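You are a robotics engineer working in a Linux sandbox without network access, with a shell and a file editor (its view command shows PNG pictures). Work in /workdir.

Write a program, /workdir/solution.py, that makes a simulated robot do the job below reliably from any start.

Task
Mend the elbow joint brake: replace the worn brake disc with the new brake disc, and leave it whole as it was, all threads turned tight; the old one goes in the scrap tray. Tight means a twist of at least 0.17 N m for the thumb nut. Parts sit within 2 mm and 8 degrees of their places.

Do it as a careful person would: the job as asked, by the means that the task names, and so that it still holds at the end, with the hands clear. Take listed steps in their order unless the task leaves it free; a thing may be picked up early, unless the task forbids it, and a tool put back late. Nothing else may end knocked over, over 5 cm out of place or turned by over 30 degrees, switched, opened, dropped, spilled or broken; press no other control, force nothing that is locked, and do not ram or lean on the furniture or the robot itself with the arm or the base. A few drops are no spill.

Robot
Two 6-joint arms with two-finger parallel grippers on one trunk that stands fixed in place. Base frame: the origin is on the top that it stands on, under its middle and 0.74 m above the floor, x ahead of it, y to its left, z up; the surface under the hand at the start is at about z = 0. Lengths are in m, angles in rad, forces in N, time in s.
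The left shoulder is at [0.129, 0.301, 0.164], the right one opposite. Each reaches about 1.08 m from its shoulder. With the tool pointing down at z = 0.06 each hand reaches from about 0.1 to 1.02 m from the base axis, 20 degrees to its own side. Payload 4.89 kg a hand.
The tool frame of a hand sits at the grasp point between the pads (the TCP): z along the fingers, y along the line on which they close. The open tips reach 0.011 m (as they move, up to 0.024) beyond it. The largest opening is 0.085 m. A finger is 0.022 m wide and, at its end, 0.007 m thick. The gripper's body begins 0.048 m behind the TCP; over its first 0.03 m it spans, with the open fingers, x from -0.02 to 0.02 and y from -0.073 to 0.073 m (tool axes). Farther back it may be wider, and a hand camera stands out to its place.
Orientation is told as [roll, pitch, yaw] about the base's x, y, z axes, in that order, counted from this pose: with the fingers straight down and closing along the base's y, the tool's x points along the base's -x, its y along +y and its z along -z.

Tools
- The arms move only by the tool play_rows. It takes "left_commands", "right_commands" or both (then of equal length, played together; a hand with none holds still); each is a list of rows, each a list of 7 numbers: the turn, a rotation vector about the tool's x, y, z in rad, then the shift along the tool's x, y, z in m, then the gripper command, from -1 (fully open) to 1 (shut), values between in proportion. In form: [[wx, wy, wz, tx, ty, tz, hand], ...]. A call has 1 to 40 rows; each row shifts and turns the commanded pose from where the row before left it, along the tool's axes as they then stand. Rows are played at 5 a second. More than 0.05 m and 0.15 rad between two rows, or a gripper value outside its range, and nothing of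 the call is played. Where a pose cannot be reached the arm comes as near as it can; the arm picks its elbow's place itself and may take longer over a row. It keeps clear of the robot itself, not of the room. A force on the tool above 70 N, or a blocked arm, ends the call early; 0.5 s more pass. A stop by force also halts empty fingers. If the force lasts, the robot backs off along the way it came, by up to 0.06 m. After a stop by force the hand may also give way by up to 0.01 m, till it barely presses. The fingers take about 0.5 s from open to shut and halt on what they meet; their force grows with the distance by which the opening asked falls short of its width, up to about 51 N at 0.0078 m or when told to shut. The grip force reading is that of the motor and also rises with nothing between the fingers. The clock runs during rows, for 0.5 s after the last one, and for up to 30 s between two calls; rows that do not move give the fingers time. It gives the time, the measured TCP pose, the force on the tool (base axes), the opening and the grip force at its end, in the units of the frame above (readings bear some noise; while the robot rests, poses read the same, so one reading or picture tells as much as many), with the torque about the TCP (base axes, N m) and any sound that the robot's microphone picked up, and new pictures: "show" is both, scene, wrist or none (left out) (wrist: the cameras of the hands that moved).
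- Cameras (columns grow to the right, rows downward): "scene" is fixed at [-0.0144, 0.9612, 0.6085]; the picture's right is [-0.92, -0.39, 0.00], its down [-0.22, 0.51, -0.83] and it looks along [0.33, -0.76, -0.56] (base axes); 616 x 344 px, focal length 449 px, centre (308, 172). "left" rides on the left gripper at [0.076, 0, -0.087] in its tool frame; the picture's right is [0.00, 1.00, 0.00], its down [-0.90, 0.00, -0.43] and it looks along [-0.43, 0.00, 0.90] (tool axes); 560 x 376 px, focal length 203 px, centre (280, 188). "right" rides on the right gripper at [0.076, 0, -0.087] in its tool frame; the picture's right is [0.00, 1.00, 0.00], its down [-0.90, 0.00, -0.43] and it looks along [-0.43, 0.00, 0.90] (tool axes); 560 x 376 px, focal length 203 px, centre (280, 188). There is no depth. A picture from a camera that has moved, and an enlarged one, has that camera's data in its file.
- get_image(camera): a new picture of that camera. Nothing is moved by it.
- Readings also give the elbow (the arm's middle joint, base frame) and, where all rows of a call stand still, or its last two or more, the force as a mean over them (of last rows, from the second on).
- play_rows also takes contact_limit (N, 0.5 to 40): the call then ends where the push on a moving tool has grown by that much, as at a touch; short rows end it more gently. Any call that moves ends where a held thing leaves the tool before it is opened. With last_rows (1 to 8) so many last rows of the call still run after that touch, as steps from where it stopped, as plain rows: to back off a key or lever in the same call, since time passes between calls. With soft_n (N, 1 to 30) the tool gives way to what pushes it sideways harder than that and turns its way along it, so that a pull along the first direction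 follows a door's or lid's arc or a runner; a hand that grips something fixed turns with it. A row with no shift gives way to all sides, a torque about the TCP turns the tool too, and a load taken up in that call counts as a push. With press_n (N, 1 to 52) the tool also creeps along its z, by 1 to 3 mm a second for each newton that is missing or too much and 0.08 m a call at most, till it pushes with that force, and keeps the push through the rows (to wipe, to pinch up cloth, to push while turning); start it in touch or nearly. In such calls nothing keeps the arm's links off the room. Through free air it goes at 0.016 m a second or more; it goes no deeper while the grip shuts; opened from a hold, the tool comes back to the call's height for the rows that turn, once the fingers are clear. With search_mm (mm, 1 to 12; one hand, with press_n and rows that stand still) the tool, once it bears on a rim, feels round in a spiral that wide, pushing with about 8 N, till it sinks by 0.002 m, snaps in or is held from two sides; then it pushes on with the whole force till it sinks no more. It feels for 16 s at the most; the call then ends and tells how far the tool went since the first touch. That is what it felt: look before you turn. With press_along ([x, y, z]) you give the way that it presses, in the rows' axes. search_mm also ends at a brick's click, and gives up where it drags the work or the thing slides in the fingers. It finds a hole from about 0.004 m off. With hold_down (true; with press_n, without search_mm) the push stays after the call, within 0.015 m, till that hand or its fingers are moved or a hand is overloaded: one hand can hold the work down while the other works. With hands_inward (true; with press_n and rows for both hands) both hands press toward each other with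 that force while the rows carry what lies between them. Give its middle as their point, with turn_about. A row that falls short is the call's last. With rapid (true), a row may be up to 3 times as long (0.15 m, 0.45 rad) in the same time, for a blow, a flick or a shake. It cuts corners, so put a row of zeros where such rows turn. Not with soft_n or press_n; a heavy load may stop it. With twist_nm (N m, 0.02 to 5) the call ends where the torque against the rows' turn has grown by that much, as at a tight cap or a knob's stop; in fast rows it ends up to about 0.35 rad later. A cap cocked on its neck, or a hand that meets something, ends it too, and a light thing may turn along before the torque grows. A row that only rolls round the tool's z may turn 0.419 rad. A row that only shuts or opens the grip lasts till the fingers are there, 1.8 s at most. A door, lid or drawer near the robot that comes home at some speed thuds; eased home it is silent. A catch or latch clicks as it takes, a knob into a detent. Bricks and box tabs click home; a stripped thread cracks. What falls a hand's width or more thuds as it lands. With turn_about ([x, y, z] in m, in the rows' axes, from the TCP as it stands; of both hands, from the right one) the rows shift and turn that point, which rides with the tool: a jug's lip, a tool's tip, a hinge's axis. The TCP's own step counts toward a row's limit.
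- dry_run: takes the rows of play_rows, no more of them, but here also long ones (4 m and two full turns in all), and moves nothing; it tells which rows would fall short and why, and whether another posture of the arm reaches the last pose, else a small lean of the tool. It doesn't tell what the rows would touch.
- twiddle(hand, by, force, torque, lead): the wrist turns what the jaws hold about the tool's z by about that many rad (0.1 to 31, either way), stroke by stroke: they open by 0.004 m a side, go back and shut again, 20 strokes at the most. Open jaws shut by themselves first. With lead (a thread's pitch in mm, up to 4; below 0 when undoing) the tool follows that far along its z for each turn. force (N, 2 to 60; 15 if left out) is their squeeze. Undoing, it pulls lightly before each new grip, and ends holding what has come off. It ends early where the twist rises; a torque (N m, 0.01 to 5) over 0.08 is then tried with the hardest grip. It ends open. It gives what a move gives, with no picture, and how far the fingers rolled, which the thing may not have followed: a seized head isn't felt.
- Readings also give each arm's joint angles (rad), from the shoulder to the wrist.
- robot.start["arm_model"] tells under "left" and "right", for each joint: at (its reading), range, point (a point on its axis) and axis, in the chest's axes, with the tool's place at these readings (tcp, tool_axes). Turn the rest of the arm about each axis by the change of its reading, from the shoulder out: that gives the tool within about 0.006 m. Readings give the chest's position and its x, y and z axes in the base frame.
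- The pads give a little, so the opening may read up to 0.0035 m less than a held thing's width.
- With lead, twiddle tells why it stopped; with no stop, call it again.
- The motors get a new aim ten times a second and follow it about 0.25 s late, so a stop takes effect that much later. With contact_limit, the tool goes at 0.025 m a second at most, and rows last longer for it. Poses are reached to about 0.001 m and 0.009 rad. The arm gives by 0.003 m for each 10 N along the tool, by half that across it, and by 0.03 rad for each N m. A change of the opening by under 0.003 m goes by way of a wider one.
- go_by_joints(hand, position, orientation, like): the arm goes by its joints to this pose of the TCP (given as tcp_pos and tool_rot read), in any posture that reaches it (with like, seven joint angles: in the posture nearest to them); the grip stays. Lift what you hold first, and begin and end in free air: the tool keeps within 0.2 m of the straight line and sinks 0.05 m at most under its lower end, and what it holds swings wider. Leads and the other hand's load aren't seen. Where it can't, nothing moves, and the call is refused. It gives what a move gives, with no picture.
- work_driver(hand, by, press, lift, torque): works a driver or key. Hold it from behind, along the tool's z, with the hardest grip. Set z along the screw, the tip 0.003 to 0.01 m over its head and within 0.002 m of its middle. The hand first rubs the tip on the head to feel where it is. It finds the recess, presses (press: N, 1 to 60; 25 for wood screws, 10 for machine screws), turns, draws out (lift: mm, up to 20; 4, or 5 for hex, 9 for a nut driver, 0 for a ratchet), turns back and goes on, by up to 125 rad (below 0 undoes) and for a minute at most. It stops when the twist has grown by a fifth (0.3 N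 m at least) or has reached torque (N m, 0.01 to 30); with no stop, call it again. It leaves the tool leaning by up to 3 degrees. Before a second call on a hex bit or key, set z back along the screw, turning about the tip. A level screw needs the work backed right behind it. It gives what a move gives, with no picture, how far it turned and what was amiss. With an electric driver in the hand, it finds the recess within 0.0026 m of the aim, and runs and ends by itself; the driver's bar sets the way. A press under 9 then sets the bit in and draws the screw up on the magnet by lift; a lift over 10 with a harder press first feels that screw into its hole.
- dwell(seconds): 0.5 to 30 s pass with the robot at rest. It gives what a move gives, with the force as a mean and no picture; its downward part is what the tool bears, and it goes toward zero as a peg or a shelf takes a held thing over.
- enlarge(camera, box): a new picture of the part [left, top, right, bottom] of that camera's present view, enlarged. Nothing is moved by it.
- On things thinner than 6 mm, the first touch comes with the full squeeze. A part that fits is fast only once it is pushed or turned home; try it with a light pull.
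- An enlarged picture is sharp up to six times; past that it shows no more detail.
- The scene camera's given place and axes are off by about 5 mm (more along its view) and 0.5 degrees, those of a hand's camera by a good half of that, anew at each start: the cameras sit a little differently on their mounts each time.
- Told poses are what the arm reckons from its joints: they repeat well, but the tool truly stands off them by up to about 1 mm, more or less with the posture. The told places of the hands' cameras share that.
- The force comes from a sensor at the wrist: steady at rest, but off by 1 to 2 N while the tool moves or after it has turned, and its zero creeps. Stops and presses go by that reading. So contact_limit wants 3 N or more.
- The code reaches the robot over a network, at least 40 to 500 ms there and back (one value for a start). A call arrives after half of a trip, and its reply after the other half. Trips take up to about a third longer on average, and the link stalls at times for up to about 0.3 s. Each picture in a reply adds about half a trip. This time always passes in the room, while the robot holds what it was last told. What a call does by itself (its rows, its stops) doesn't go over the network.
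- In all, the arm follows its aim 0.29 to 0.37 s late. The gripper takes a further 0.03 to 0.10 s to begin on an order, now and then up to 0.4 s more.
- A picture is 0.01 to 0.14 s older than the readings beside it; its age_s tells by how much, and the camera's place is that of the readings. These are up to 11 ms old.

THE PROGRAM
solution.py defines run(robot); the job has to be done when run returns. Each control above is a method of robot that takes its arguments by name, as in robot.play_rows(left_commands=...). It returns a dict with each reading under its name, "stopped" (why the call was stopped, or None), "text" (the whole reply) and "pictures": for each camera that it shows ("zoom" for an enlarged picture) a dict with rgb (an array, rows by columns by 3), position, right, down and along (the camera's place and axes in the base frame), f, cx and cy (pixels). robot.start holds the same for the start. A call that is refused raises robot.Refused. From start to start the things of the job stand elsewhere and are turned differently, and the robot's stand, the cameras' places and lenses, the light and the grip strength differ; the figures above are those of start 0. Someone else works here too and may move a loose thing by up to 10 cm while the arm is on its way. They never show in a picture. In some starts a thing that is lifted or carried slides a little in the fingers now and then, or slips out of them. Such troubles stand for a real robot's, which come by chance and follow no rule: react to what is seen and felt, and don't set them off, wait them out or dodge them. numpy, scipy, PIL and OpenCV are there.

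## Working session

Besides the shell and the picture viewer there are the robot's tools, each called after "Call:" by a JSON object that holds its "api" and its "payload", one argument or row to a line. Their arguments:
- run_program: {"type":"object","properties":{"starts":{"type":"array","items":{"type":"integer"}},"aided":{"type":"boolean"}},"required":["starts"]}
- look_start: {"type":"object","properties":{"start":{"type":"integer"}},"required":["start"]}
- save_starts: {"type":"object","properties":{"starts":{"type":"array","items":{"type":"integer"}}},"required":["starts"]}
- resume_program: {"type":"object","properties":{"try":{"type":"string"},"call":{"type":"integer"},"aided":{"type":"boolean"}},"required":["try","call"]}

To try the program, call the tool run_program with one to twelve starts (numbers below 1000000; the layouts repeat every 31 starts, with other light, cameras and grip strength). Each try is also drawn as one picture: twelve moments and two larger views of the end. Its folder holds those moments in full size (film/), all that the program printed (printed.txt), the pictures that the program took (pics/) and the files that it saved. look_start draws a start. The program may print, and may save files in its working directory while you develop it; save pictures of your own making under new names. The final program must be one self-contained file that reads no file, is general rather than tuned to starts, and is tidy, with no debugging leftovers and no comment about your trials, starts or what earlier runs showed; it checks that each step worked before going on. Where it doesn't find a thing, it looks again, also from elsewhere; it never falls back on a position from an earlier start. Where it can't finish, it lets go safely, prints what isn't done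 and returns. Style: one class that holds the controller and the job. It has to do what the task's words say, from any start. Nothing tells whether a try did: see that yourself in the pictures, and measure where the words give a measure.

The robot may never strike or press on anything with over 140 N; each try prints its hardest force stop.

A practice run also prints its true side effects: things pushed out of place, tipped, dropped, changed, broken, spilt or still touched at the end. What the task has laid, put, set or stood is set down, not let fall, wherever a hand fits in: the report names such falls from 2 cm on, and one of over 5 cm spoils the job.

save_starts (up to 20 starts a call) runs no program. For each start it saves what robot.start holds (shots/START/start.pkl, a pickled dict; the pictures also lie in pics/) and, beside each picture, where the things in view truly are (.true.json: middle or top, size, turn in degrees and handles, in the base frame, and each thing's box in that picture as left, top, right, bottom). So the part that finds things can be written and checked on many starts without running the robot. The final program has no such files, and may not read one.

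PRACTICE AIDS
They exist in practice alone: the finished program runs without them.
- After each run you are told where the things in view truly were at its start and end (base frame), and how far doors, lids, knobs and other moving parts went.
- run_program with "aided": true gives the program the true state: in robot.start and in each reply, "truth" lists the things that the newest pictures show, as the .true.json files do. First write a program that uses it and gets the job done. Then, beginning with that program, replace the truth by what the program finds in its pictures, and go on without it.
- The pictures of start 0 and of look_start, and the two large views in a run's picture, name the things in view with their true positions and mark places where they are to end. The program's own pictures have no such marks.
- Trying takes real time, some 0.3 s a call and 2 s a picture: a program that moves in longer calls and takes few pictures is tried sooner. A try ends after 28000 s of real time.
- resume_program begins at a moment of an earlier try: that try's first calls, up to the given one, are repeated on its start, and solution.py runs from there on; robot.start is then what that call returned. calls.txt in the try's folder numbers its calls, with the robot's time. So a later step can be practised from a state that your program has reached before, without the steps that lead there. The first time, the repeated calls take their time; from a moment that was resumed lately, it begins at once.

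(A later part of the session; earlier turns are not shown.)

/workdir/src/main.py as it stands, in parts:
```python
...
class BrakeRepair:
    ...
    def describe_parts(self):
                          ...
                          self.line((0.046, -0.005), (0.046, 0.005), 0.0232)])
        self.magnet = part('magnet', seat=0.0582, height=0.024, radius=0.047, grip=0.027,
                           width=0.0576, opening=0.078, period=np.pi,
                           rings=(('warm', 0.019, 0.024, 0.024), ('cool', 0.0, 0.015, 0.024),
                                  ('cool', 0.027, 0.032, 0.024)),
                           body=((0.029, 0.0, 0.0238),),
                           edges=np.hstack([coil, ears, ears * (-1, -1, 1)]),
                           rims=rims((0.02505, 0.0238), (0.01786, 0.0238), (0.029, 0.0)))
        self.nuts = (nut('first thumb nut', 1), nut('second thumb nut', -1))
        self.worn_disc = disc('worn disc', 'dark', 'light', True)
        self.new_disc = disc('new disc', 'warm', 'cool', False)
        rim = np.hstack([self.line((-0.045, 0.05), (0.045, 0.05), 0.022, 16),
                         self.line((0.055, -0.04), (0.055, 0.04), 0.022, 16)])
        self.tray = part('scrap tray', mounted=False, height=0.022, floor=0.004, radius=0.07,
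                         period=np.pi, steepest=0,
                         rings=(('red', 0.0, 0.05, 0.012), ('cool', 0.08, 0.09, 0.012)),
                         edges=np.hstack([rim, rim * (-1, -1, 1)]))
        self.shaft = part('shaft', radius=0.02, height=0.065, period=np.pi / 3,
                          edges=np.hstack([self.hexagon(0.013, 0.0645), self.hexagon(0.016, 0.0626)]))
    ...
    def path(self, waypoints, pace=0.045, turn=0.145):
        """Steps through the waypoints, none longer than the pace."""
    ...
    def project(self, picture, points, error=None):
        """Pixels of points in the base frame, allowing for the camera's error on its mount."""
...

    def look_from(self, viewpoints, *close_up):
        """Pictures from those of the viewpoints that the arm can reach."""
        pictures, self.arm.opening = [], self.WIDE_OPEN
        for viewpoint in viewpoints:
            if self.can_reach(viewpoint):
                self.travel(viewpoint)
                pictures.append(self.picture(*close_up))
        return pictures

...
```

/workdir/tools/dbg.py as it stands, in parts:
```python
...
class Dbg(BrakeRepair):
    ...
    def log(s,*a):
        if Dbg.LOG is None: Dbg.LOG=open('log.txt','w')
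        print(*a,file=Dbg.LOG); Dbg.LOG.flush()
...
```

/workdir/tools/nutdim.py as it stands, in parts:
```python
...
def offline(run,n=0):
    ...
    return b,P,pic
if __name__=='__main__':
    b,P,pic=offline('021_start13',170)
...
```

```bash
cd /workdir && cat > tools/near.py <<'EOF'
# list close-ups in which a given place is well inside the picture
import sys; sys.path[:0]=['tools','.']
from nutdim import *
def close(run,xy,after=0,z=.01,maxn=3):
    b,P,pic=offline(run,after); out=[]
    for n,p in P.items():
        if n<after or not p['name'] or p['who']!='look_from': continue
        u=b.project(p,np.array([*xy,z]),p['err']); h,w=p['rgb'].shape[:2]
        if abs(u[0]-w/2)<w*.3 and abs(u[1]-h/2)<h*.3: out.append(n)
    return out[:maxn],P
if __name__=='__main__':
    import re
    ims=[]
    for run,xy,key in(('4',(.234,.05),'new disc'),('6',(.131,.085),'cover'),('9',(.199,.139),'magnet'),('10',(.466,.225),'magnet'),('10',(.318,.333),'worn'),('12',(.215,.399),'worn')):
        run='022_start'+run; L=open(f'runs/{run}/log.txt').read().split('\n')
        i=[k for k,l in enumerate(L) if l.startswith('DROP '+key)][0]; after=int(L[i+1].split()[2])
        ns,P=close(run,xy,after,maxn=2); print(run,after,ns)
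        for n in ns:
            im=cv2.resize(P[n]['rgb'],(400,269),interpolation=cv2.INTER_AREA); cv2.putText(im,f'{run} {n}',(4,16),0,.5,(255,0,0),1); ims.append(im)
    while len(ims)%4: ims.append(ims[0]*0)
    cv2.imwrite('v/a.png',np.vstack([np.hstack(ims[k:k+4]) for k in range(0,len(ims),4)])[...,::-1])
EOF
python tools/near.py
```

```text
022_start4 250 []
022_start6 36 []
022_start9 225 []
022_start10 226 []
022_start10 486 []
022_start12 265 []Traceback (most recent call last):
  File "/workdir/tools/near.py", line 21, in <module>
    cv2.imwrite('v/a.png',np.vstack([np.hstack(ims[k:k+4]) for k in range(0,len(ims),4)])[...,::-1])
                          ~~~~~~~~~^^^^^^^^^^^^^^^^^^^^^^^^^^^^^^^^^^^^^^^^^^^^^^^^^^^^^^
    return _nx.concatenate(arrs, 0, dtype=dtype, casting=casting)
           ~~~~~~~~~~~~~~~^^^^^^^^^^^^^^^^^^^^^^^^^^^^^^^^^^^^^^^
ValueError: need at least one array to concatenate
```

View /workdir/v/a.png

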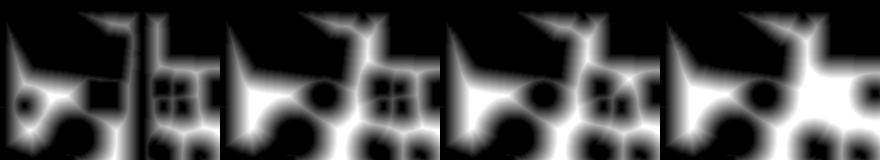

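```bash
cd /workdir && rm v/a.png; sed -i "s/ or p\['who'\]!='look_from'//" tools/near.py && python tools/near.py
```

```text
022_start4 250 [269, 272]
022_start6 36 [82, 85]
022_start9 225 [244, 247]
022_start10 226 [541, 544]
022_start10 486 [505, 508]
022_start12 265 [284, 287]
```

View /workdir/v/a.png

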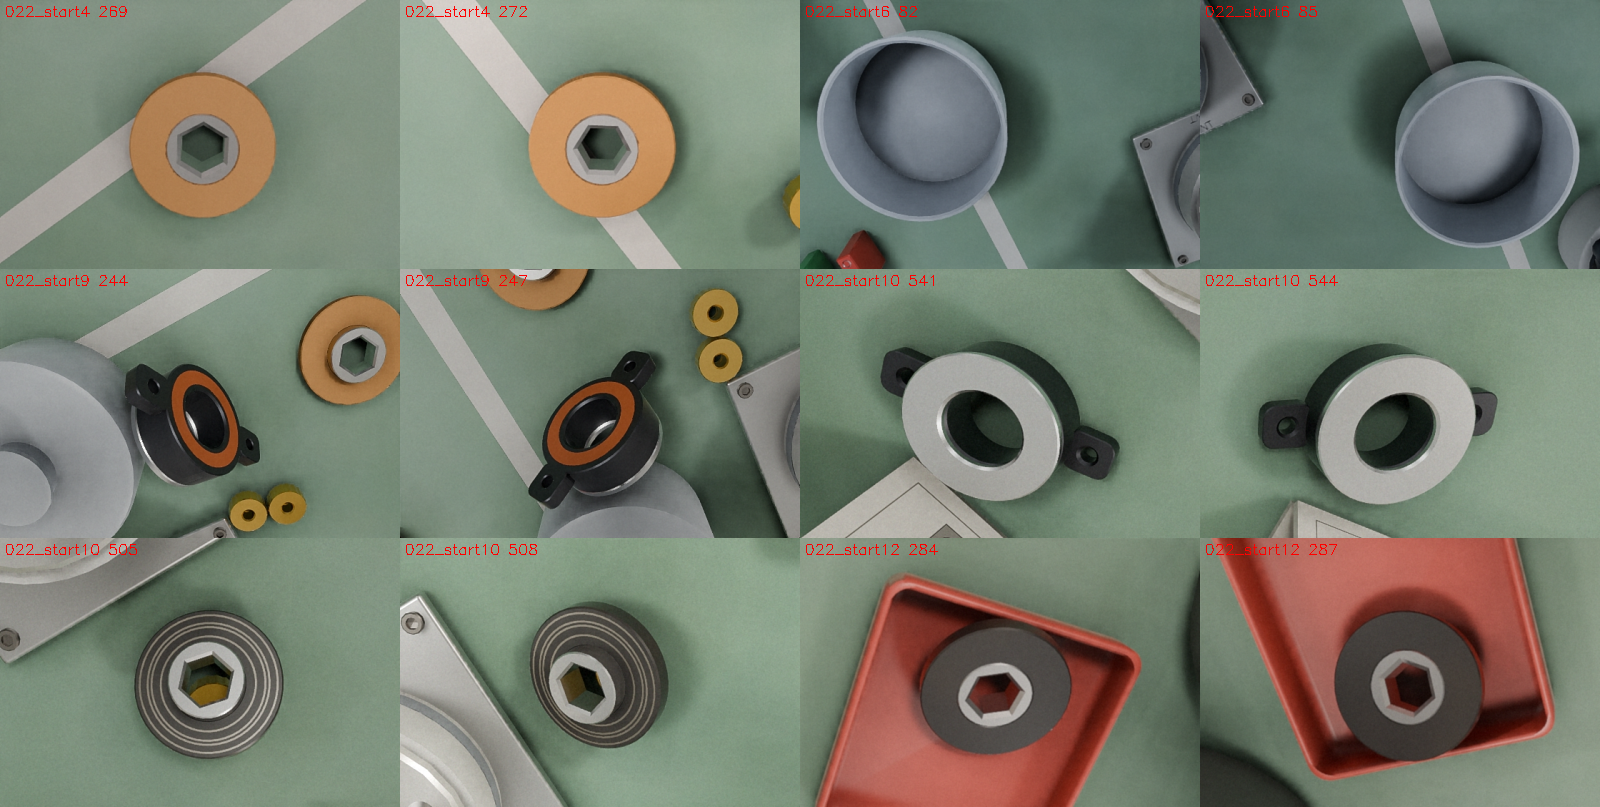

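```bash
cd /workdir && echo 12; sed -n '/STEP fasten/,$p' runs/022_start12/log.txt | grep -E "FIT|MISHAP|INHAND|put_on n|ANY" | sed 's/first thumb //' | cut -c1-175 | head -22; echo 17; sed -n '/STEP fasten/,$p' runs/022_start17/log.txt | grep -E "FIT|MISHAP|INHAND|put_on n|ANY|thud|close_on" | sed 's/first thumb //'| cut -c1-175 | head -30; echo 11; grep -B14 "has not taken" runs/022_start11/log.txt | cut -c1-170 | tail -11; awk '{split($6,a,/[=,]/); if ($6 ~ /^p=/ && a[3]<-50 && $3=="r") print}' runs/022_start11/log.txt | cut -c1-120 | head
```

```text
12
   FIT 549 find_standing nut [314.5, -25.3, 0.0] [0.0, 0.0, -0.2] d=[-0.7, -0.5, 0.0] share 0.58 TRUE [0.315, -0.024, 0.008] y8.0 t180 [0.0, 0.015]
   FIT 553 inspect nut [312.5, -24.4, 0.0] [0.0, 0.0, -0.2] d=[-2.0, 0.9, 0.0] share 0.49 TRUE [0.315, -0.024, 0.008] y8.0 t180 [0.0, 0.015]
   FIT 559 see_in_hand nut [315.4, -24.3, -4.2] [-0.0, -0.2, -0.2] d=[2.9, 0.1, -4.2] share 0.69 TRUE [0.315, -0.024, 0.008] y8.0 t179 [0.0, 0.015]
   INHAND nut was [0.3, -0.0, -27.29] [0.2, 0.0, 0.4] seen [3.41, 0.09, -31.39] [0.2, -0.2, 0.4]
   FIT 562 see_in_hand nut [322.7, 187.4, 100.8] [0.4, -0.4, -144.5] d=[-1.5, -1.3, -3.6] share 0.68 TRUE [0.322, 0.187, 0.112] y-136.0 t179 [0.104, 0.119]
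   INHAND nut was [0.3, -0.0, -27.29] [0.2, 0.0, 0.4] seen [2.48, 0.24, -30.57] [0.2, 0.6, 0.4]
 565 t865 r fasten/put_on n7 conta=4 p=322.6,189.0,120.8 r=-0.009,0.013,-2.520 F=0,0,1 Tz=-0.02 w=22.8 stopped in row 5 
MISHAP call 565 the nut does not go on its stud
   FIT 578 find_standing nut [363.7, 106.5, 0.0] [0.0, 0.0, 92.7] d=[-0.6, 0.6, 0.0] share 0.69 TRUE [0.364, 0.108, 0.008] y101.0 t180 [0.0, 0.015]
   FIT 582 inspect nut [364.3, 105.2, 0.0] [0.0, 0.0, 92.7] d=[0.6, -1.3, 0.0] share 0.47 TRUE [0.364, 0.108, 0.008] y101.0 t180 [0.0, 0.015]
   FIT 586 see_in_hand nut [363.8, 107.4, -3.8] [-0.0, -0.0, 92.7] d=[-0.1, 2.2, -3.8] share 0.61 TRUE [0.363, 0.108, 0.008] y101.0 t180 [0.0, 0.015]
   INHAND nut was [0.23, -0.0, -26.69] [0.1, -0.1, 0.1] seen [2.31, 0.01, -30.58] [0.1, -0.1, 0.1]
   FIT 589 see_in_hand nut [322.5, 188.5, 101.8] [0.3, -0.7, -144.9] d=[-0.9, -0.3, -3.3] share 0.65 TRUE [0.322, 0.188, 0.113] y-136.0 t179 [0.105, 0.12]
   INHAND nut was [0.23, -0.0, -26.69] [0.1, -0.1, 0.1] seen [1.6, 0.11, -30.04] [0.1, 0.6, 0.1]
 591 t907 r fasten/put_on n7 conta=4 p=322.2,188.2,120.1 r=-0.001,0.010,-2.522 F=-0,0,1 Tz=0.01 w=22.8 stopped in row 5 
MISHAP call 591 the nut does not go on its stud
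   FIT 604 find_standing nut [362.5, 107.9, 0.0] [0.0, 0.0, 92.5] d=[1.2, -1.1, 0.0] share 0.74 TRUE [0.363, 0.109, 0.008] y101.0 t180 [0.0, 0.015]
   FIT 608 inspect nut [363.3, 106.4, 0.0] [0.0, 0.0, 92.5] d=[0.9, -1.5, 0.0] share 0.44 TRUE [0.363, 0.109, 0.008] y101.0 t180 [0.0, 0.015]
MISHAP call 608 the nut is not where it was expected
   FIT 616 find_standing nut [362.6, 108.1, 0.0] [0.0, 0.0, 92.5] d=[0.1, 0.2, 0.0] share 0.71 TRUE [0.363, 0.109, 0.008] y101.0 t180 [0.0, 0.015]
   FIT 620 inspect nut [364.4, 106.2, 0.0] [0.0, 0.0, 92.5] d=[1.8, -1.9, 0.0] share 0.39 TRUE [0.363, 0.109, 0.008] y101.0 t180 [0.0, 0.015]
MISHAP call 620 the nut is not where it was expected
17
   FIT 662 find_standing nut [273.6, 155.3, 0.0] [0.0, 0.0, -65.3] d=[0.4, 0.2, 0.0] share 0.61 TRUE [0.274, 0.155, 0.008] y-52.0 t0 [0.0, 0.015]
   FIT 666 inspect nut [273.6, 155.5, 0.0] [0.0, 0.0, -65.3] d=[-0.0, 0.2, 0.0] share 0.75 TRUE [0.274, 0.155, 0.008] y-52.0 t0 [0.0, 0.015]
 669 t1059 r close_on/set_fingers n1  p=274.1,155.0,26.9 r=0.002,-0.001,0.955 F=0,-0,1 Tz=-0.01 w=22.9
   FIT 670 see_in_hand nut [273.9, 154.8, 0.4] [-0.4, 0.3, -65.3] d=[-0.4, -0.3, 0.4] share 0.89 TRUE [0.274, 0.155, 0.008] y-52.0 t1 [0.0, 0.015]
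   INHAND nut was [0.12, 0.0, -26.95] [-0.0, 0.1, -120.1] seen [-0.2, 0.07, -26.33] [0.0, 0.6, -120.1]
MISHAP call 672 the nut slipped out of the fingers
   ANY 691 nut from [294.0, 143.0, -4.0] mid [294.5, 143.8, 3.6] tilt 4 share 0.49 8.0s TRUE [0.295, 0.143, 0.008] y170.0 t180 [0.0, 0.015]
   FIT 701 inspect nut [297.1, 142.2, 0.0] [0.0, 0.0, 0.2] d=[2.6, -2.1, 0.0] share 0.49 TRUE [0.295, 0.143, 0.008] y170.0 t180 [0.0, 0.015]
 704 t1111 r close_on/set_fingers n1  p=296.3,141.9,26.6 r=0.002,-0.001,2.613 F=1,0,0 Tz=0.01 w=22.9
   FIT 705 see_in_hand nut [293.5, 143.5, -4.7] [1.0, 1.7, 0.2] d=[-3.2, 1.8, -4.7] share 0.50 TRUE [0.295, 0.143, 0.008] y170.0 t180 [0.0, 0.015]
   INHAND nut was [-0.49, -0.0, -26.65] [0.1, 0.0, -149.5] seen [3.53, -0.2, -31.43] [0.1, -2.0, -149.5]
   FIT 708 see_in_hand nut [272.4, 310.4, 106.7] [1.1, -1.1, 74.2] d=[-1.2, -0.6, 1.2] share 0.34 TRUE [0.272, 0.309, 0.113] y-116.0 t180 [0.105, 0.121]
MISHAP call 714 the nut sits badly in the fingers
   FIT 722 find_standing nut [294.2, 370.7, 0.0] [0.0, 0.0, 139.7] d=[0.2, 0.2, 0.0] share 0.72 TRUE [0.295, 0.372, 0.008] y-51.0 t180 [0.0, 0.015]
   FIT 726 inspect nut [295.3, 374.3, 0.0] [0.0, 0.0, 139.7] d=[1.2, 3.6, 0.0] share 0.39 TRUE [0.295, 0.372, 0.008] y-51.0 t180 [0.0, 0.015]
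MISHAP call 726 the nut is not where it was expected
   FIT 734 find_standing nut [294.2, 370.9, 0.0] [0.0, 0.0, 139.7] d=[0.1, 0.2, 0.0] share 0.72 TRUE [0.295, 0.372, 0.008] y-51.0 t180 [0.0, 0.015]
   FIT 738 inspect nut [296.0, 374.3, 0.0] [0.0, 0.0, 139.7] d=[1.8, 3.3, 0.0] share 0.40 TRUE [0.295, 0.372, 0.008] y-51.0 t180 [0.0, 0.015]
MISHAP call 738 the nut is not where it was expected
11
 358 t639 r lift/lift n4 conta=30 p=343.2,105.8,39.0 r=-0.005,0.001,1.419 F=-0,0,-1 Tz=-0.03 w=23.2
 359 t644 r put_on/travel n21  p=324.3,261.2,131.8 r=-0.000,-0.003,-2.468 F=-3,1,-2 Tz=-0.07 w=23.2
   FIT 360 see_in_hand first thumb nut [324.0, 261.7, 104.3] [-0.0, -0.2, 68.8] d=[-0.4, 0.4, -0.5] share 0.84 TRUE [0.324, 0.262, 0.113] y82.0 t1 [0.105, 0.121]
   INHAND first thumb nut was [-0.1, -0.0, -26.99] [0.0, -0.3, -149.8] seen [0.64, -0.3, -27.88] [-0.0, 0.0, -149.8]
 361 t646 r put_on/settle n1  p=324.2,261.3,131.0 r=-0.000,-0.003,-2.470 F=-2,1,-1 Tz=-0.06 w=22.8
 362 t648 r fasten/put_on n7 conta=4 p=324.1,261.2,116.5 r=-0.000,-0.003,-2.470 F=-2,-1,-2 Tz=0.01 w=22.8 stopped in row 6 
 363 t649 r fasten/start_thread n2  p=324.2,261.3,116.2 r=-0.000,-0.003,-2.461 F=-4,-3,-0 Tz=0.03 w=22.8
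 364 t658 r fasten/start_thread n38  p=324.0,261.3,116.4 r=0.007,0.000,-1.501 F=12,-11,5 Tz=0.28 w=22.8
 365 t659 r start_thread/rise n1  p=324.3,261.5,117.5 r=0.007,0.000,-1.501 F=12,-9,4 Tz=0.27 w=22.8
 366 t660 r on_thread/rise n3  p=324.7,261.6,122.3 r=0.009,-0.001,-1.497 F=15,-7,5 Tz=0.28 w=22.8
MISHAP call 366 the first thumb nut has not taken the thread
 1078 t1861 r withdraw/travel n15  p=389.8,-75.2,352.7 r=0.003,0.002,0.510 F=3,-0,1 Tz=0.04 w=85.2
```

```bash
cd /workdir && ls && wc -l src/main.py && sed -n 1,420p src/main.py
```

```text
pics
runs
shots
solution.py
src
start0
tools
v
1174 src/main.py
"""Mend the elbow joint brake: swap the worn disc for the new one and close the joint again.

A pose is six numbers in the base frame: x, y, z, the lean as a rotation vector about x and y,
and the yaw. A part's pose is that of the middle of its foot. A hand's pose is that of its TCP,
without lean when the fingers point straight down; they close along its y, and its camera is on
its -x side. The right hand looks and works; the left one carries what is beyond its reach.
Lengths are in m, angles in rad.
"""
from types import SimpleNamespace

import cv2
import numpy as np
from scipy.optimize import least_squares
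from scipy.spatial.transform import Rotation


class BrakeRepair:
    """The controller of the two arms, their eyes, and the steps of the job."""

    class Mishap(Exception):
        """A step went wrong; it may be tried again."""

    X, Y, Z, LEAN_X, LEAN_Y, YAW = np.eye(6)
    TOOL_SIGNS = np.array([-1.0, 1.0, -1.0])    # hand axes to tool axes
    CAMERA_PLACE = np.array([-0.076, 0, 0.087])  # in hand axes
    WRIST_OFFSET = 0.133                        # of the tool from the plane of its arm
    ROLL_RANGE = 2.9                            # of the wrist, to either side
    LEAN_RANGE = (-0.35, 0.96)                  # near the bench: camera down, camera up
    REACH = (0.21, 0.87)                        # from an arm's base, with the tool upright
    WIDE_OPEN = 0.085
    FINGER_TIP, FINGER_EDGE = 0.024, 0.011      # beyond the TCP, beside it
    BRAKE_HEIGHT = 0.098                        # of the joint without its cover
    STUD_RADIUS = 0.036                         # from the joint's axis
    THREAD_PITCH, THREAD_LENGTH = 0.001, 0.006
    TIGHT = 0.17                                # N m
    CELL, LAYER = 0.005, 0.02                   # of the map of the bench
    BENCH = (np.arange(-0.05, 0.75, CELL), np.arange(-0.3, 0.8, CELL))
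    VIEWPOINTS = np.array([(0.30, 0.02, 0.32, 0, 0, 1.57), (0.38, 0.18, 0.30, 0, 0, 3.14),
                           (0.27, 0.31, 0.27, 0, 0, 1.57), (0.17, 0.25, 0.32, 0, 0, 0.0),
                           (0.20, 0.30, 0.28, 0, 0, -1.2)])
    MORE_VIEWPOINTS = np.array([(0.42, 0.10, 0.36, 0, 0, 0.6), (0.24, 0.12, 0.36, 0, 0, 2.8),
                                (0.36, 0.26, 0.30, 0, 0, 2.2)])

    def __init__(self, robot):
        self.robot = robot
        self.readings = dict(robot.start)
        self.arms = {}
        for self.hand in ('right', 'left'):
            self.arms[self.hand] = self.describe_arm()
        self.camera_error = np.zeros(6)
        self.mat_colour = None
        self.held = None
        self.map = None
        self.joint = None
        self.mishap_poses = []
        self.describe_parts()

    # ---------------------------------------------------------------- what things look like

    def describe_arm(self):
        """Where the present arm stands, and how its camera sits on the hand."""
        start = self.robot.start
        picture, tool = start['pictures'][self.hand], self.told_tool()
        return SimpleNamespace(
            base=np.add(start['chest position'], start['arm_model'][self.hand]['point'][0])[:2],
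            side=1 if self.hand == 'left' else -1, aim=tool, opening=self.WIDE_OPEN,
            picture=picture, offsets=[self.tool_in(picture) - tool],
            camera={axis: self.frame(tool).inv().apply(picture[axis])
                    for axis in ('right', 'down', 'along')})

    def describe_parts(self):
        """Sizes, grips and looks of the parts.

        rings: tone, inner and outer radius, height. body: cylinders as radius, bottom, top.
        edges: those seen from above. rims: the round edges, from whichever side.
        """
        def part(name, **features):
            return SimpleNamespace(**{'name': name, 'pose': None, 'mounted': True, 'lost': False,
                                      'period': 0, 'in_hand': None, 'steepest': 0.8, **features})

        def rims(*circles):
            return np.hstack([self.circle(radius, height, 32) for radius, height in circles])

        def nut(name, side):
            return part(name, side=side, seat=0.0823, height=0.0145, radius=0.0115, grip=0.027,
                        width=0.0228, opening=0.038, steepest=np.pi,
                        rings=(('brass', 0.004, 0.010, 0.0145), ('cool', 0.018, 0.024, 0.007)),
                        body=((0.0108, 0.0037, 0.0145), (0.0066, 0.0, 0.0037)),
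                        edges=np.hstack([self.circle(0.011, 0.0145, 48),
                                         self.circle(0.00413, 0.0145, 24)]),
                        rims=rims((0.011, 0.0145), (0.0108, 0.0037), (0.0066, 0.0),
                                  (0.0037, 0.0145), (0.0026, 0.0)))

        def disc(name, tone, around, mounted):
            return part(name, mounted=mounted, seat=0.0497, height=0.016, radius=0.028,
                        grip=0.034, width=0.0281, opening=0.046, period=np.pi / 3,
                        rings=((tone, 0.017, 0.026, 0.007), ('cool', 0.0, 0.012, 0.016),
                               (around, 0.032, 0.040, 0.004)),
                        body=((0.0279, 0.0, 0.0072), (0.0138, 0.0072, 0.016)),
                        edges=np.hstack([self.circle(0.0279, 0.0072, 48),
                                         self.circle(0.0138, 0.016, 24),
                                         self.hexagon(0.01845, 0.016), self.hexagon(0.0164, 0.015)]),
                        rims=rims((0.0279, 0.0072), (0.0279, 0.0), (0.0138, 0.016), (0.0138, 0.0072)))

        self.cover = part('cover', seat=0.044, height=0.078, radius=0.0525, grip=0.087,
                          width=0.0355, opening=0.06, steepest=1.7,
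                          rings=(('grey', 0.0, 0.046, 0.06), ('mat', 0.058, 0.068, 0.06)),
                          body=((0.0514, 0.0, 0.0596), (0.018, 0.0596, 0.0766)),
                          edges=np.hstack([self.circle(0.0514, 0.0596, 96),
                                           self.circle(0.018, 0.0766, 24)]),
                          rims=rims((0.0514, 0.0596), (0.0525, 0.0), (0.018, 0.0766)))
        coil = np.hstack([self.circle(0.02505, 0.0238, 48), self.circle(0.01786, 0.0238, 36)])
        ears = np.hstack([self.circle(0.0038, 0.0232, 16, self.STUD_RADIUS),
                          self.line((0.032, 0.009), (0.042, 0.009), 0.0232),
                          self.line((0.032, -0.009), (0.042, -0.009), 0.0232),
                          self.line((0.046, -0.005), (0.046, 0.005), 0.0232)])
        self.magnet = part('magnet', seat=0.0582, height=0.024, radius=0.047, grip=0.027,
                           width=0.0576, opening=0.078, period=np.pi,
                           rings=(('warm', 0.019, 0.024, 0.024), ('cool', 0.0, 0.015, 0.024),
                                  ('cool', 0.027, 0.032, 0.024)),
                           body=((0.029, 0.0, 0.0238),),
                           edges=np.hstack([coil, ears, ears * (-1, -1, 1)]),
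                           rims=rims((0.02505, 0.0238), (0.01786, 0.0238), (0.029, 0.0)))
        self.nuts = (nut('first thumb nut', 1), nut('second thumb nut', -1))
        self.worn_disc = disc('worn disc', 'dark', 'light', True)
        self.new_disc = disc('new disc', 'warm', 'cool', False)
        rim = np.hstack([self.line((-0.045, 0.05), (0.045, 0.05), 0.022, 16),
                         self.line((0.055, -0.04), (0.055, 0.04), 0.022, 16)])
        self.tray = part('scrap tray', mounted=False, height=0.022, floor=0.004, radius=0.07,
                         period=np.pi, steepest=0,
                         rings=(('red', 0.0, 0.05, 0.012), ('cool', 0.08, 0.09, 0.012)),
                         edges=np.hstack([rim, rim * (-1, -1, 1)]))
        self.shaft = part('shaft', radius=0.02, height=0.065, period=np.pi / 3,
                          edges=np.hstack([self.hexagon(0.013, 0.0645), self.hexagon(0.016, 0.0626)]))
        on_stud = self.nuts[0].edges + (self.STUD_RADIUS, 0, self.nuts[0].seat)
        self.brake = part('brake', radius=0.055, height=0.09, period=np.pi,
                          edges=np.hstack([coil + (0, 0, self.magnet.seat), on_stud,
                                           on_stud * (-1, -1, 1)]))
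        self.parts = (self.cover, *self.nuts, self.magnet, self.worn_disc, self.new_disc)

    @staticmethod
    def circle(radius, height, count, x=0.0):
        """Edges are points, each paired with one a little farther along."""
        angles = np.linspace(0, 2 * np.pi, count, endpoint=False) + [[0], [0.01]]
        return np.stack([x + radius * np.cos(angles), radius * np.sin(angles),
                         np.full_like(angles, height)], axis=-1)

    @staticmethod
    def line(start, end, height, count=6):
        points = np.linspace((*start, height), (*end, height), count)
        return np.stack([points, points + 0.01 * (points[1] - points[0])])

    @classmethod
    def hexagon(cls, across_flats, height):
        flat = cls.line((across_flats / 2, -0.22 * across_flats),
                        (across_flats / 2, 0.22 * across_flats), height)
        return np.hstack([flat @ Rotation.from_euler('z', k * np.pi / 3).as_matrix()
                          for k in range(6)])

    # ---------------------------------------------------------------- geometry

    @staticmethod
    def wrap(angle, period=2 * np.pi):
        return (angle + period / 2) % period - period / 2

    @staticmethod
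    def grid(*axes):
        """Every combination of the axes' values, as one column for each axis."""
        return [values.reshape(-1, 1) for values in np.meshgrid(*axes)]

    @staticmethod
    def frame(pose):
        return (Rotation.from_rotvec(pose[..., 3:] * (1, 1, 0))
                * Rotation.from_rotvec(pose[..., 3:] * (0, 0, 1)))

    @staticmethod
    def pose_of(position, frame):
        _, _, z, w = np.moveaxis(frame.as_quat(), -1, 0)
        yaw = np.multiply.outer(2 * np.arctan2(z * np.copysign(1, w), abs(w)), (0, 0, 1))
        lean = (frame * Rotation.from_rotvec(-yaw)).as_rotvec() * (1, 1, 0)
        return np.concatenate(np.broadcast_arrays(position, lean + yaw), axis=-1)

    def compose(self, outer, *inners):
        for inner in inners:
            frame = self.frame(outer)
            outer = self.pose_of(outer[..., :3] + frame.apply(inner[..., :3]), frame * self.frame(inner))
        return outer

    def invert(self, pose):
        frame = self.frame(pose).inv()
        return self.pose_of(-frame.apply(pose[..., :3]), frame)

    def placed(self, points, poses):
        """The points of a thing at each of the poses."""
        return (np.einsum('nij,...mj->...nmi', self.frame(poses).as_matrix(), points)
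                + poses[:, None, :3])

    def eyes(self, poses):
        """The camera's place at each of the hand poses."""
        return self.placed(self.CAMERA_PLACE[None], poses)[:, 0]

    def at_height(self, pose, height):
        return pose * (1 - self.Z) + height * self.Z

    @staticmethod
    def apart(one, other):
        return np.linalg.norm(one[..., :2] - other[..., :2], axis=-1)

    @staticmethod
    def tilt(pose):
        return np.linalg.norm(pose[..., 3:5], axis=-1)

    def heights(self, part, pose):
        """The lowest and the highest point of a part at a pose."""
        heights = self.placed(part.rims[0], pose[None])[..., 2]
        return heights.min(), heights.max()

    def polar(self, pose):
        """Distance and bearing from the arm's base, and the yaw at mid-range of the wrist."""
        x, y = np.moveaxis(pose[..., :2] - self.arm.base, -1, 0)
        distance, bearing = np.hypot(x, y), np.arctan2(y, x)
        offset = np.arcsin(np.minimum(self.WRIST_OFFSET / np.maximum(distance, 1e-6), 1))
        return distance, bearing, bearing + self.arm.side * offset

    def roll(self, pose):
        return self.wrap(pose[..., 5] - self.polar(pose)[2])

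    def rolled(self, pose, roll, height):
        """The upright hand pose over a place, with the wrist so far from mid-range."""
        return np.array([*pose[:2], height, 0, 0, self.polar(pose)[2] + roll])

    def around_base(self, distance, bearing, height):
        place = self.arm.base + distance * np.array([np.cos(bearing), np.sin(bearing)])
        return self.rolled(place, 0, height)

    def in_reach(self, pose, hand, margin=0.0):
        distance = self.apart(pose, self.arms[hand].base)
        return (self.REACH[0] + margin <= distance) & (distance <= self.REACH[1] - margin)

    # ---------------------------------------------------------------- controller

    @property
    def arm(self):
        return self.arms[self.hand]

    def reading(self, name):
        return np.array(self.readings[f'{self.hand}_{name}'])

    def told_tool(self):
        return self.pose_of(self.reading('tcp_pos'),
                            Rotation.from_euler('xyz', self.reading('tool_rot')))

    def tool_in(self, picture):
        """The hand's pose as the place of its camera tells it."""
        tool = self.told_tool()
        return np.r_[picture['position'] - self.frame(tool).apply(self.CAMERA_PLACE), tool[3:]]

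    def tool(self):
        """The hand's pose, set right by its mean offset from where the pictures have it."""
        return self.told_tool() + np.mean(self.arm.offsets, axis=0)

    def call(self, control, **arguments):
        reply = getattr(self.robot, control)(**arguments)
        self.readings.update(reply)
        return reply

    def commands(self, steps):
        """Rows for steps, each a pose as seen from the one before."""
        steps = np.array(steps)
        rows = np.c_[self.frame(steps).as_rotvec() * self.TOOL_SIGNS, steps[:, :3] * self.TOOL_SIGNS,
                     np.full(len(steps), 1 - 2 * self.arm.opening / self.WIDE_OPEN)]
        return {f'{self.hand}_commands': rows.tolist()}

    def play(self, steps, **options):
        """Make the steps; tell whether the touch given in the options ended them."""
        for first in range(0, len(steps), 40):
            batch = steps[first:first + 40]
            reply = self.call('play_rows', **self.commands(batch), **options)
            stop = reply['stopped'] or ('out of reach' if 'out of reach' in reply['text'] else '')
            self.arm.aim = self.tool() if stop else self.compose(self.arm.aim, *batch)
            if self.held and ('left the tool' in stop
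                              or self.reading('grip_width') < self.held.width - 0.009):
                part, self.held = self.held, None
                part.pose, part.lost = self.compose(self.tool(), part.in_hand), True
                raise self.Mishap(f'the {part.name} slipped out of the fingers')
            if stop and 'contact_limit' in options:
                return True
            if stop:
                raise self.Mishap(f'the {self.hand} arm fell short of its pose: {stop}')
        return False

    def arc(self, start, goal, count):
        """Evenly spaced poses from the start to the goal, in an arc round the arm's base."""
        poses = np.linspace(*[(*self.polar(pose)[:2], *pose[2:5], self.roll(pose)) for pose in (start, goal)],
                            count + 1)
        poses[:, :2] = self.arm.base + poses[:, :1] * np.c_[np.cos(poses[:, 1]), np.sin(poses[:, 1])]
        poses[:, 5] += self.polar(poses)[2]
        return poses

    def path(self, waypoints, pace=0.045, turn=0.145):
        """Steps through the waypoints, none longer than the pace."""
        path = []
        for start, goal in zip([self.arm.aim, *waypoints], waypoints):
            for count in range(1, 200):
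                poses = self.arc(start, goal, count)
                steps = self.compose(self.invert(poses[:-1]), poses[1:])
                if (self.frame(steps).magnitude().max() <= turn
                        and np.linalg.norm(steps[:, :3], axis=1).max() <= pace):
                    break
            path += list(steps)
        return path

    def safe_height(self):
        """The least height at which the hand and its load pass over everything on the bench."""
        tops = [self.heights(part, part.pose)[1] for part in self.parts
                if part.pose is not None and part is not self.held]
        hanging = self.held.grip + 0.007 if self.held else self.FINGER_TIP + 0.012
        return max(self.BRAKE_HEIGHT, *tops, 0) + hanging

    def route(self, goal):
        """Waypoints from here to over the goal, as low as the things on the bench allow."""
        routes = [[self.at_height(pose, max(pose[2], height)) for pose in (self.arm.aim, goal)]
                  for height in self.safe_height() + np.arange(4) * 0.06]
        clear = (route for route in routes
                 if self.map is None or self.room(self.arc(*route, 20), self.held).min() > 0)
        return next(clear, routes[0])

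    def travel(self, goal):
        """Go to the goal over the things on the bench, feeling the way down among them."""
        route = self.route(goal)
        self.play(self.path(route, 0.025 if self.held else 0.045))
        if goal[2] < route[-1][2] and self.feel_way(goal, 8):
            raise self.Mishap(f'the {self.hand} hand met something on its way down')

    def feel_way(self, goal, force):
        """Go slowly to the goal; tell whether a touch of this force came first."""
        return self.play(self.path([goal], 0.004), contact_limit=force)

    def can_reach(self, goal):
        """Whether the arm can go to the goal, and a little lower."""
        steps = self.path([*self.route(goal), goal - 0.012 * self.Z], 0.15, 0.6)
        return 'fall short' not in self.robot.dry_run(**self.commands(steps))['text']

    def settle(self, goal):
        """Go to a goal close by, and make up for a pose that reads off."""
        for _ in range(3):
            self.play(self.path([goal], 0.01))
            error = self.compose(self.invert(self.arm.aim), self.tool())
            if np.hypot(*error[:2]) < 0.0008 and abs(error[2]) < 0.0012 and abs(error[3:]).max() < 0.011:
                return
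            self.arm.aim = self.compose(self.arm.aim, 0.6 * error)

    def rise(self, distance, pace=0.015):
        self.play(self.path([self.arm.aim + distance * self.Z], pace))

    def twist(self, angle, rise=0.0):
        """Roll the tool anticlockwise as seen from above, rising evenly as it goes."""
        count = int(np.ceil(abs(angle) / 0.41))
        self.play([(angle * self.YAW + rise * self.Z) / count] * count)

    def set_fingers(self, opening):
        self.arm.opening = min(opening, self.WIDE_OPEN)
        self.play([np.zeros(6)])

    def use(self, hand):
        """Let this hand work; the other arm makes room first."""
        if hand == self.hand:
            return
        self.withdraw()
        self.hand = hand
        if hand == 'left':
            self.play(self.path([self.around_base(0.28, 0.3, 0.38)]))

    def withdraw(self):
        """Take the working hand up and away from the work."""
        if self.hand == 'right':
            self.travel(self.around_base(0.48, 0.8, 0.35))
        else:
            distance, bearing, _ = self.polar(self.arm.aim)
            self.travel(self.around_base(max(distance, 0.28), bearing, 0.4))
            self.play(self.path([self.around_base(0.45, 2.55, 0.4)]))

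    # ---------------------------------------------------------------- pictures

    def picture(self, pose=None, part=None, margin=0.008):
        """A picture of the hand's camera: all it sees, or enlarged round a part at a pose."""
        if part is None:
            picture = dict(self.call('get_image', camera=self.hand)['pictures'][self.hand])
        else:
            reply = self.call('enlarge', camera=self.hand, box=self.box(pose, part, margin))
            picture = dict(reply['pictures']['zoom'])
        self.arm.offsets.append(self.tool_in(picture) - self.told_tool())
        logs = np.log(cv2.GaussianBlur(picture['rgb'].astype(np.float32), (0, 0), 0.7) + 8)
        if part is None:
            green = (2 * logs[..., 1] - logs[..., 0] - logs[..., 2] > 0.16) & (logs[..., 1] > 4)
            if green.mean() > 0.05 or self.mat_colour is None:
                self.mat_colour = np.median(logs[green] if green.any() else logs[0], axis=0)
        logs -= self.mat_colour
        red, blue = logs[..., 0] - logs[..., 1], logs[..., 2] - logs[..., 1]
        light, warmth = logs.mean(axis=-1), red - blue
        mat = (red + blue < 0.12) & (abs(warmth) < 0.15) & (light > -0.6)
        grey = ~mat & (abs(warmth) < 0.12) & (red < 0.25)
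        dark = ~mat & (abs(warmth) < 0.25) & (light < -0.25)
        picture['tones'] = {'mat': mat, 'grey': grey & (light > -0.25), 'dark': dark,
                            'light': ~dark, 'warm': warmth > 0.22, 'cool': warmth < 0.22,
                            'brass': (warmth > 0.1) & (red < 0.45) & ~mat,
                            'red': (red > 0.28) & (blue > -0.13)}
        picture['colour'], picture['slopes'] = np.dstack([1.5 * red, 1.5 * blue, light]), {}
        return picture

    def box(self, pose, part, margin):
        """The part of the camera's view that holds a part at this pose."""
        tool = self.tool()
        view = {**self.arm.picture, 'position': self.eyes(tool[None])[0],
                **{name: self.frame(tool).apply(axis) for name, axis in self.arm.camera.items()}}
        pixels = self.project(view, self.circle(part.radius + margin, part.height, 16)[0] + pose[:3])
        size = np.array(view['rgb'].shape[1::-1])
        half = np.clip((np.ptp(pixels, axis=0) / size).max(), 1 / 6, 1) * size / 2
        middle = np.clip((pixels.min(axis=0) + pixels.max(axis=0)) / 2, half, size - half)
        return [int(round(value)) for value in (*(middle - half), *(middle + half))]
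```

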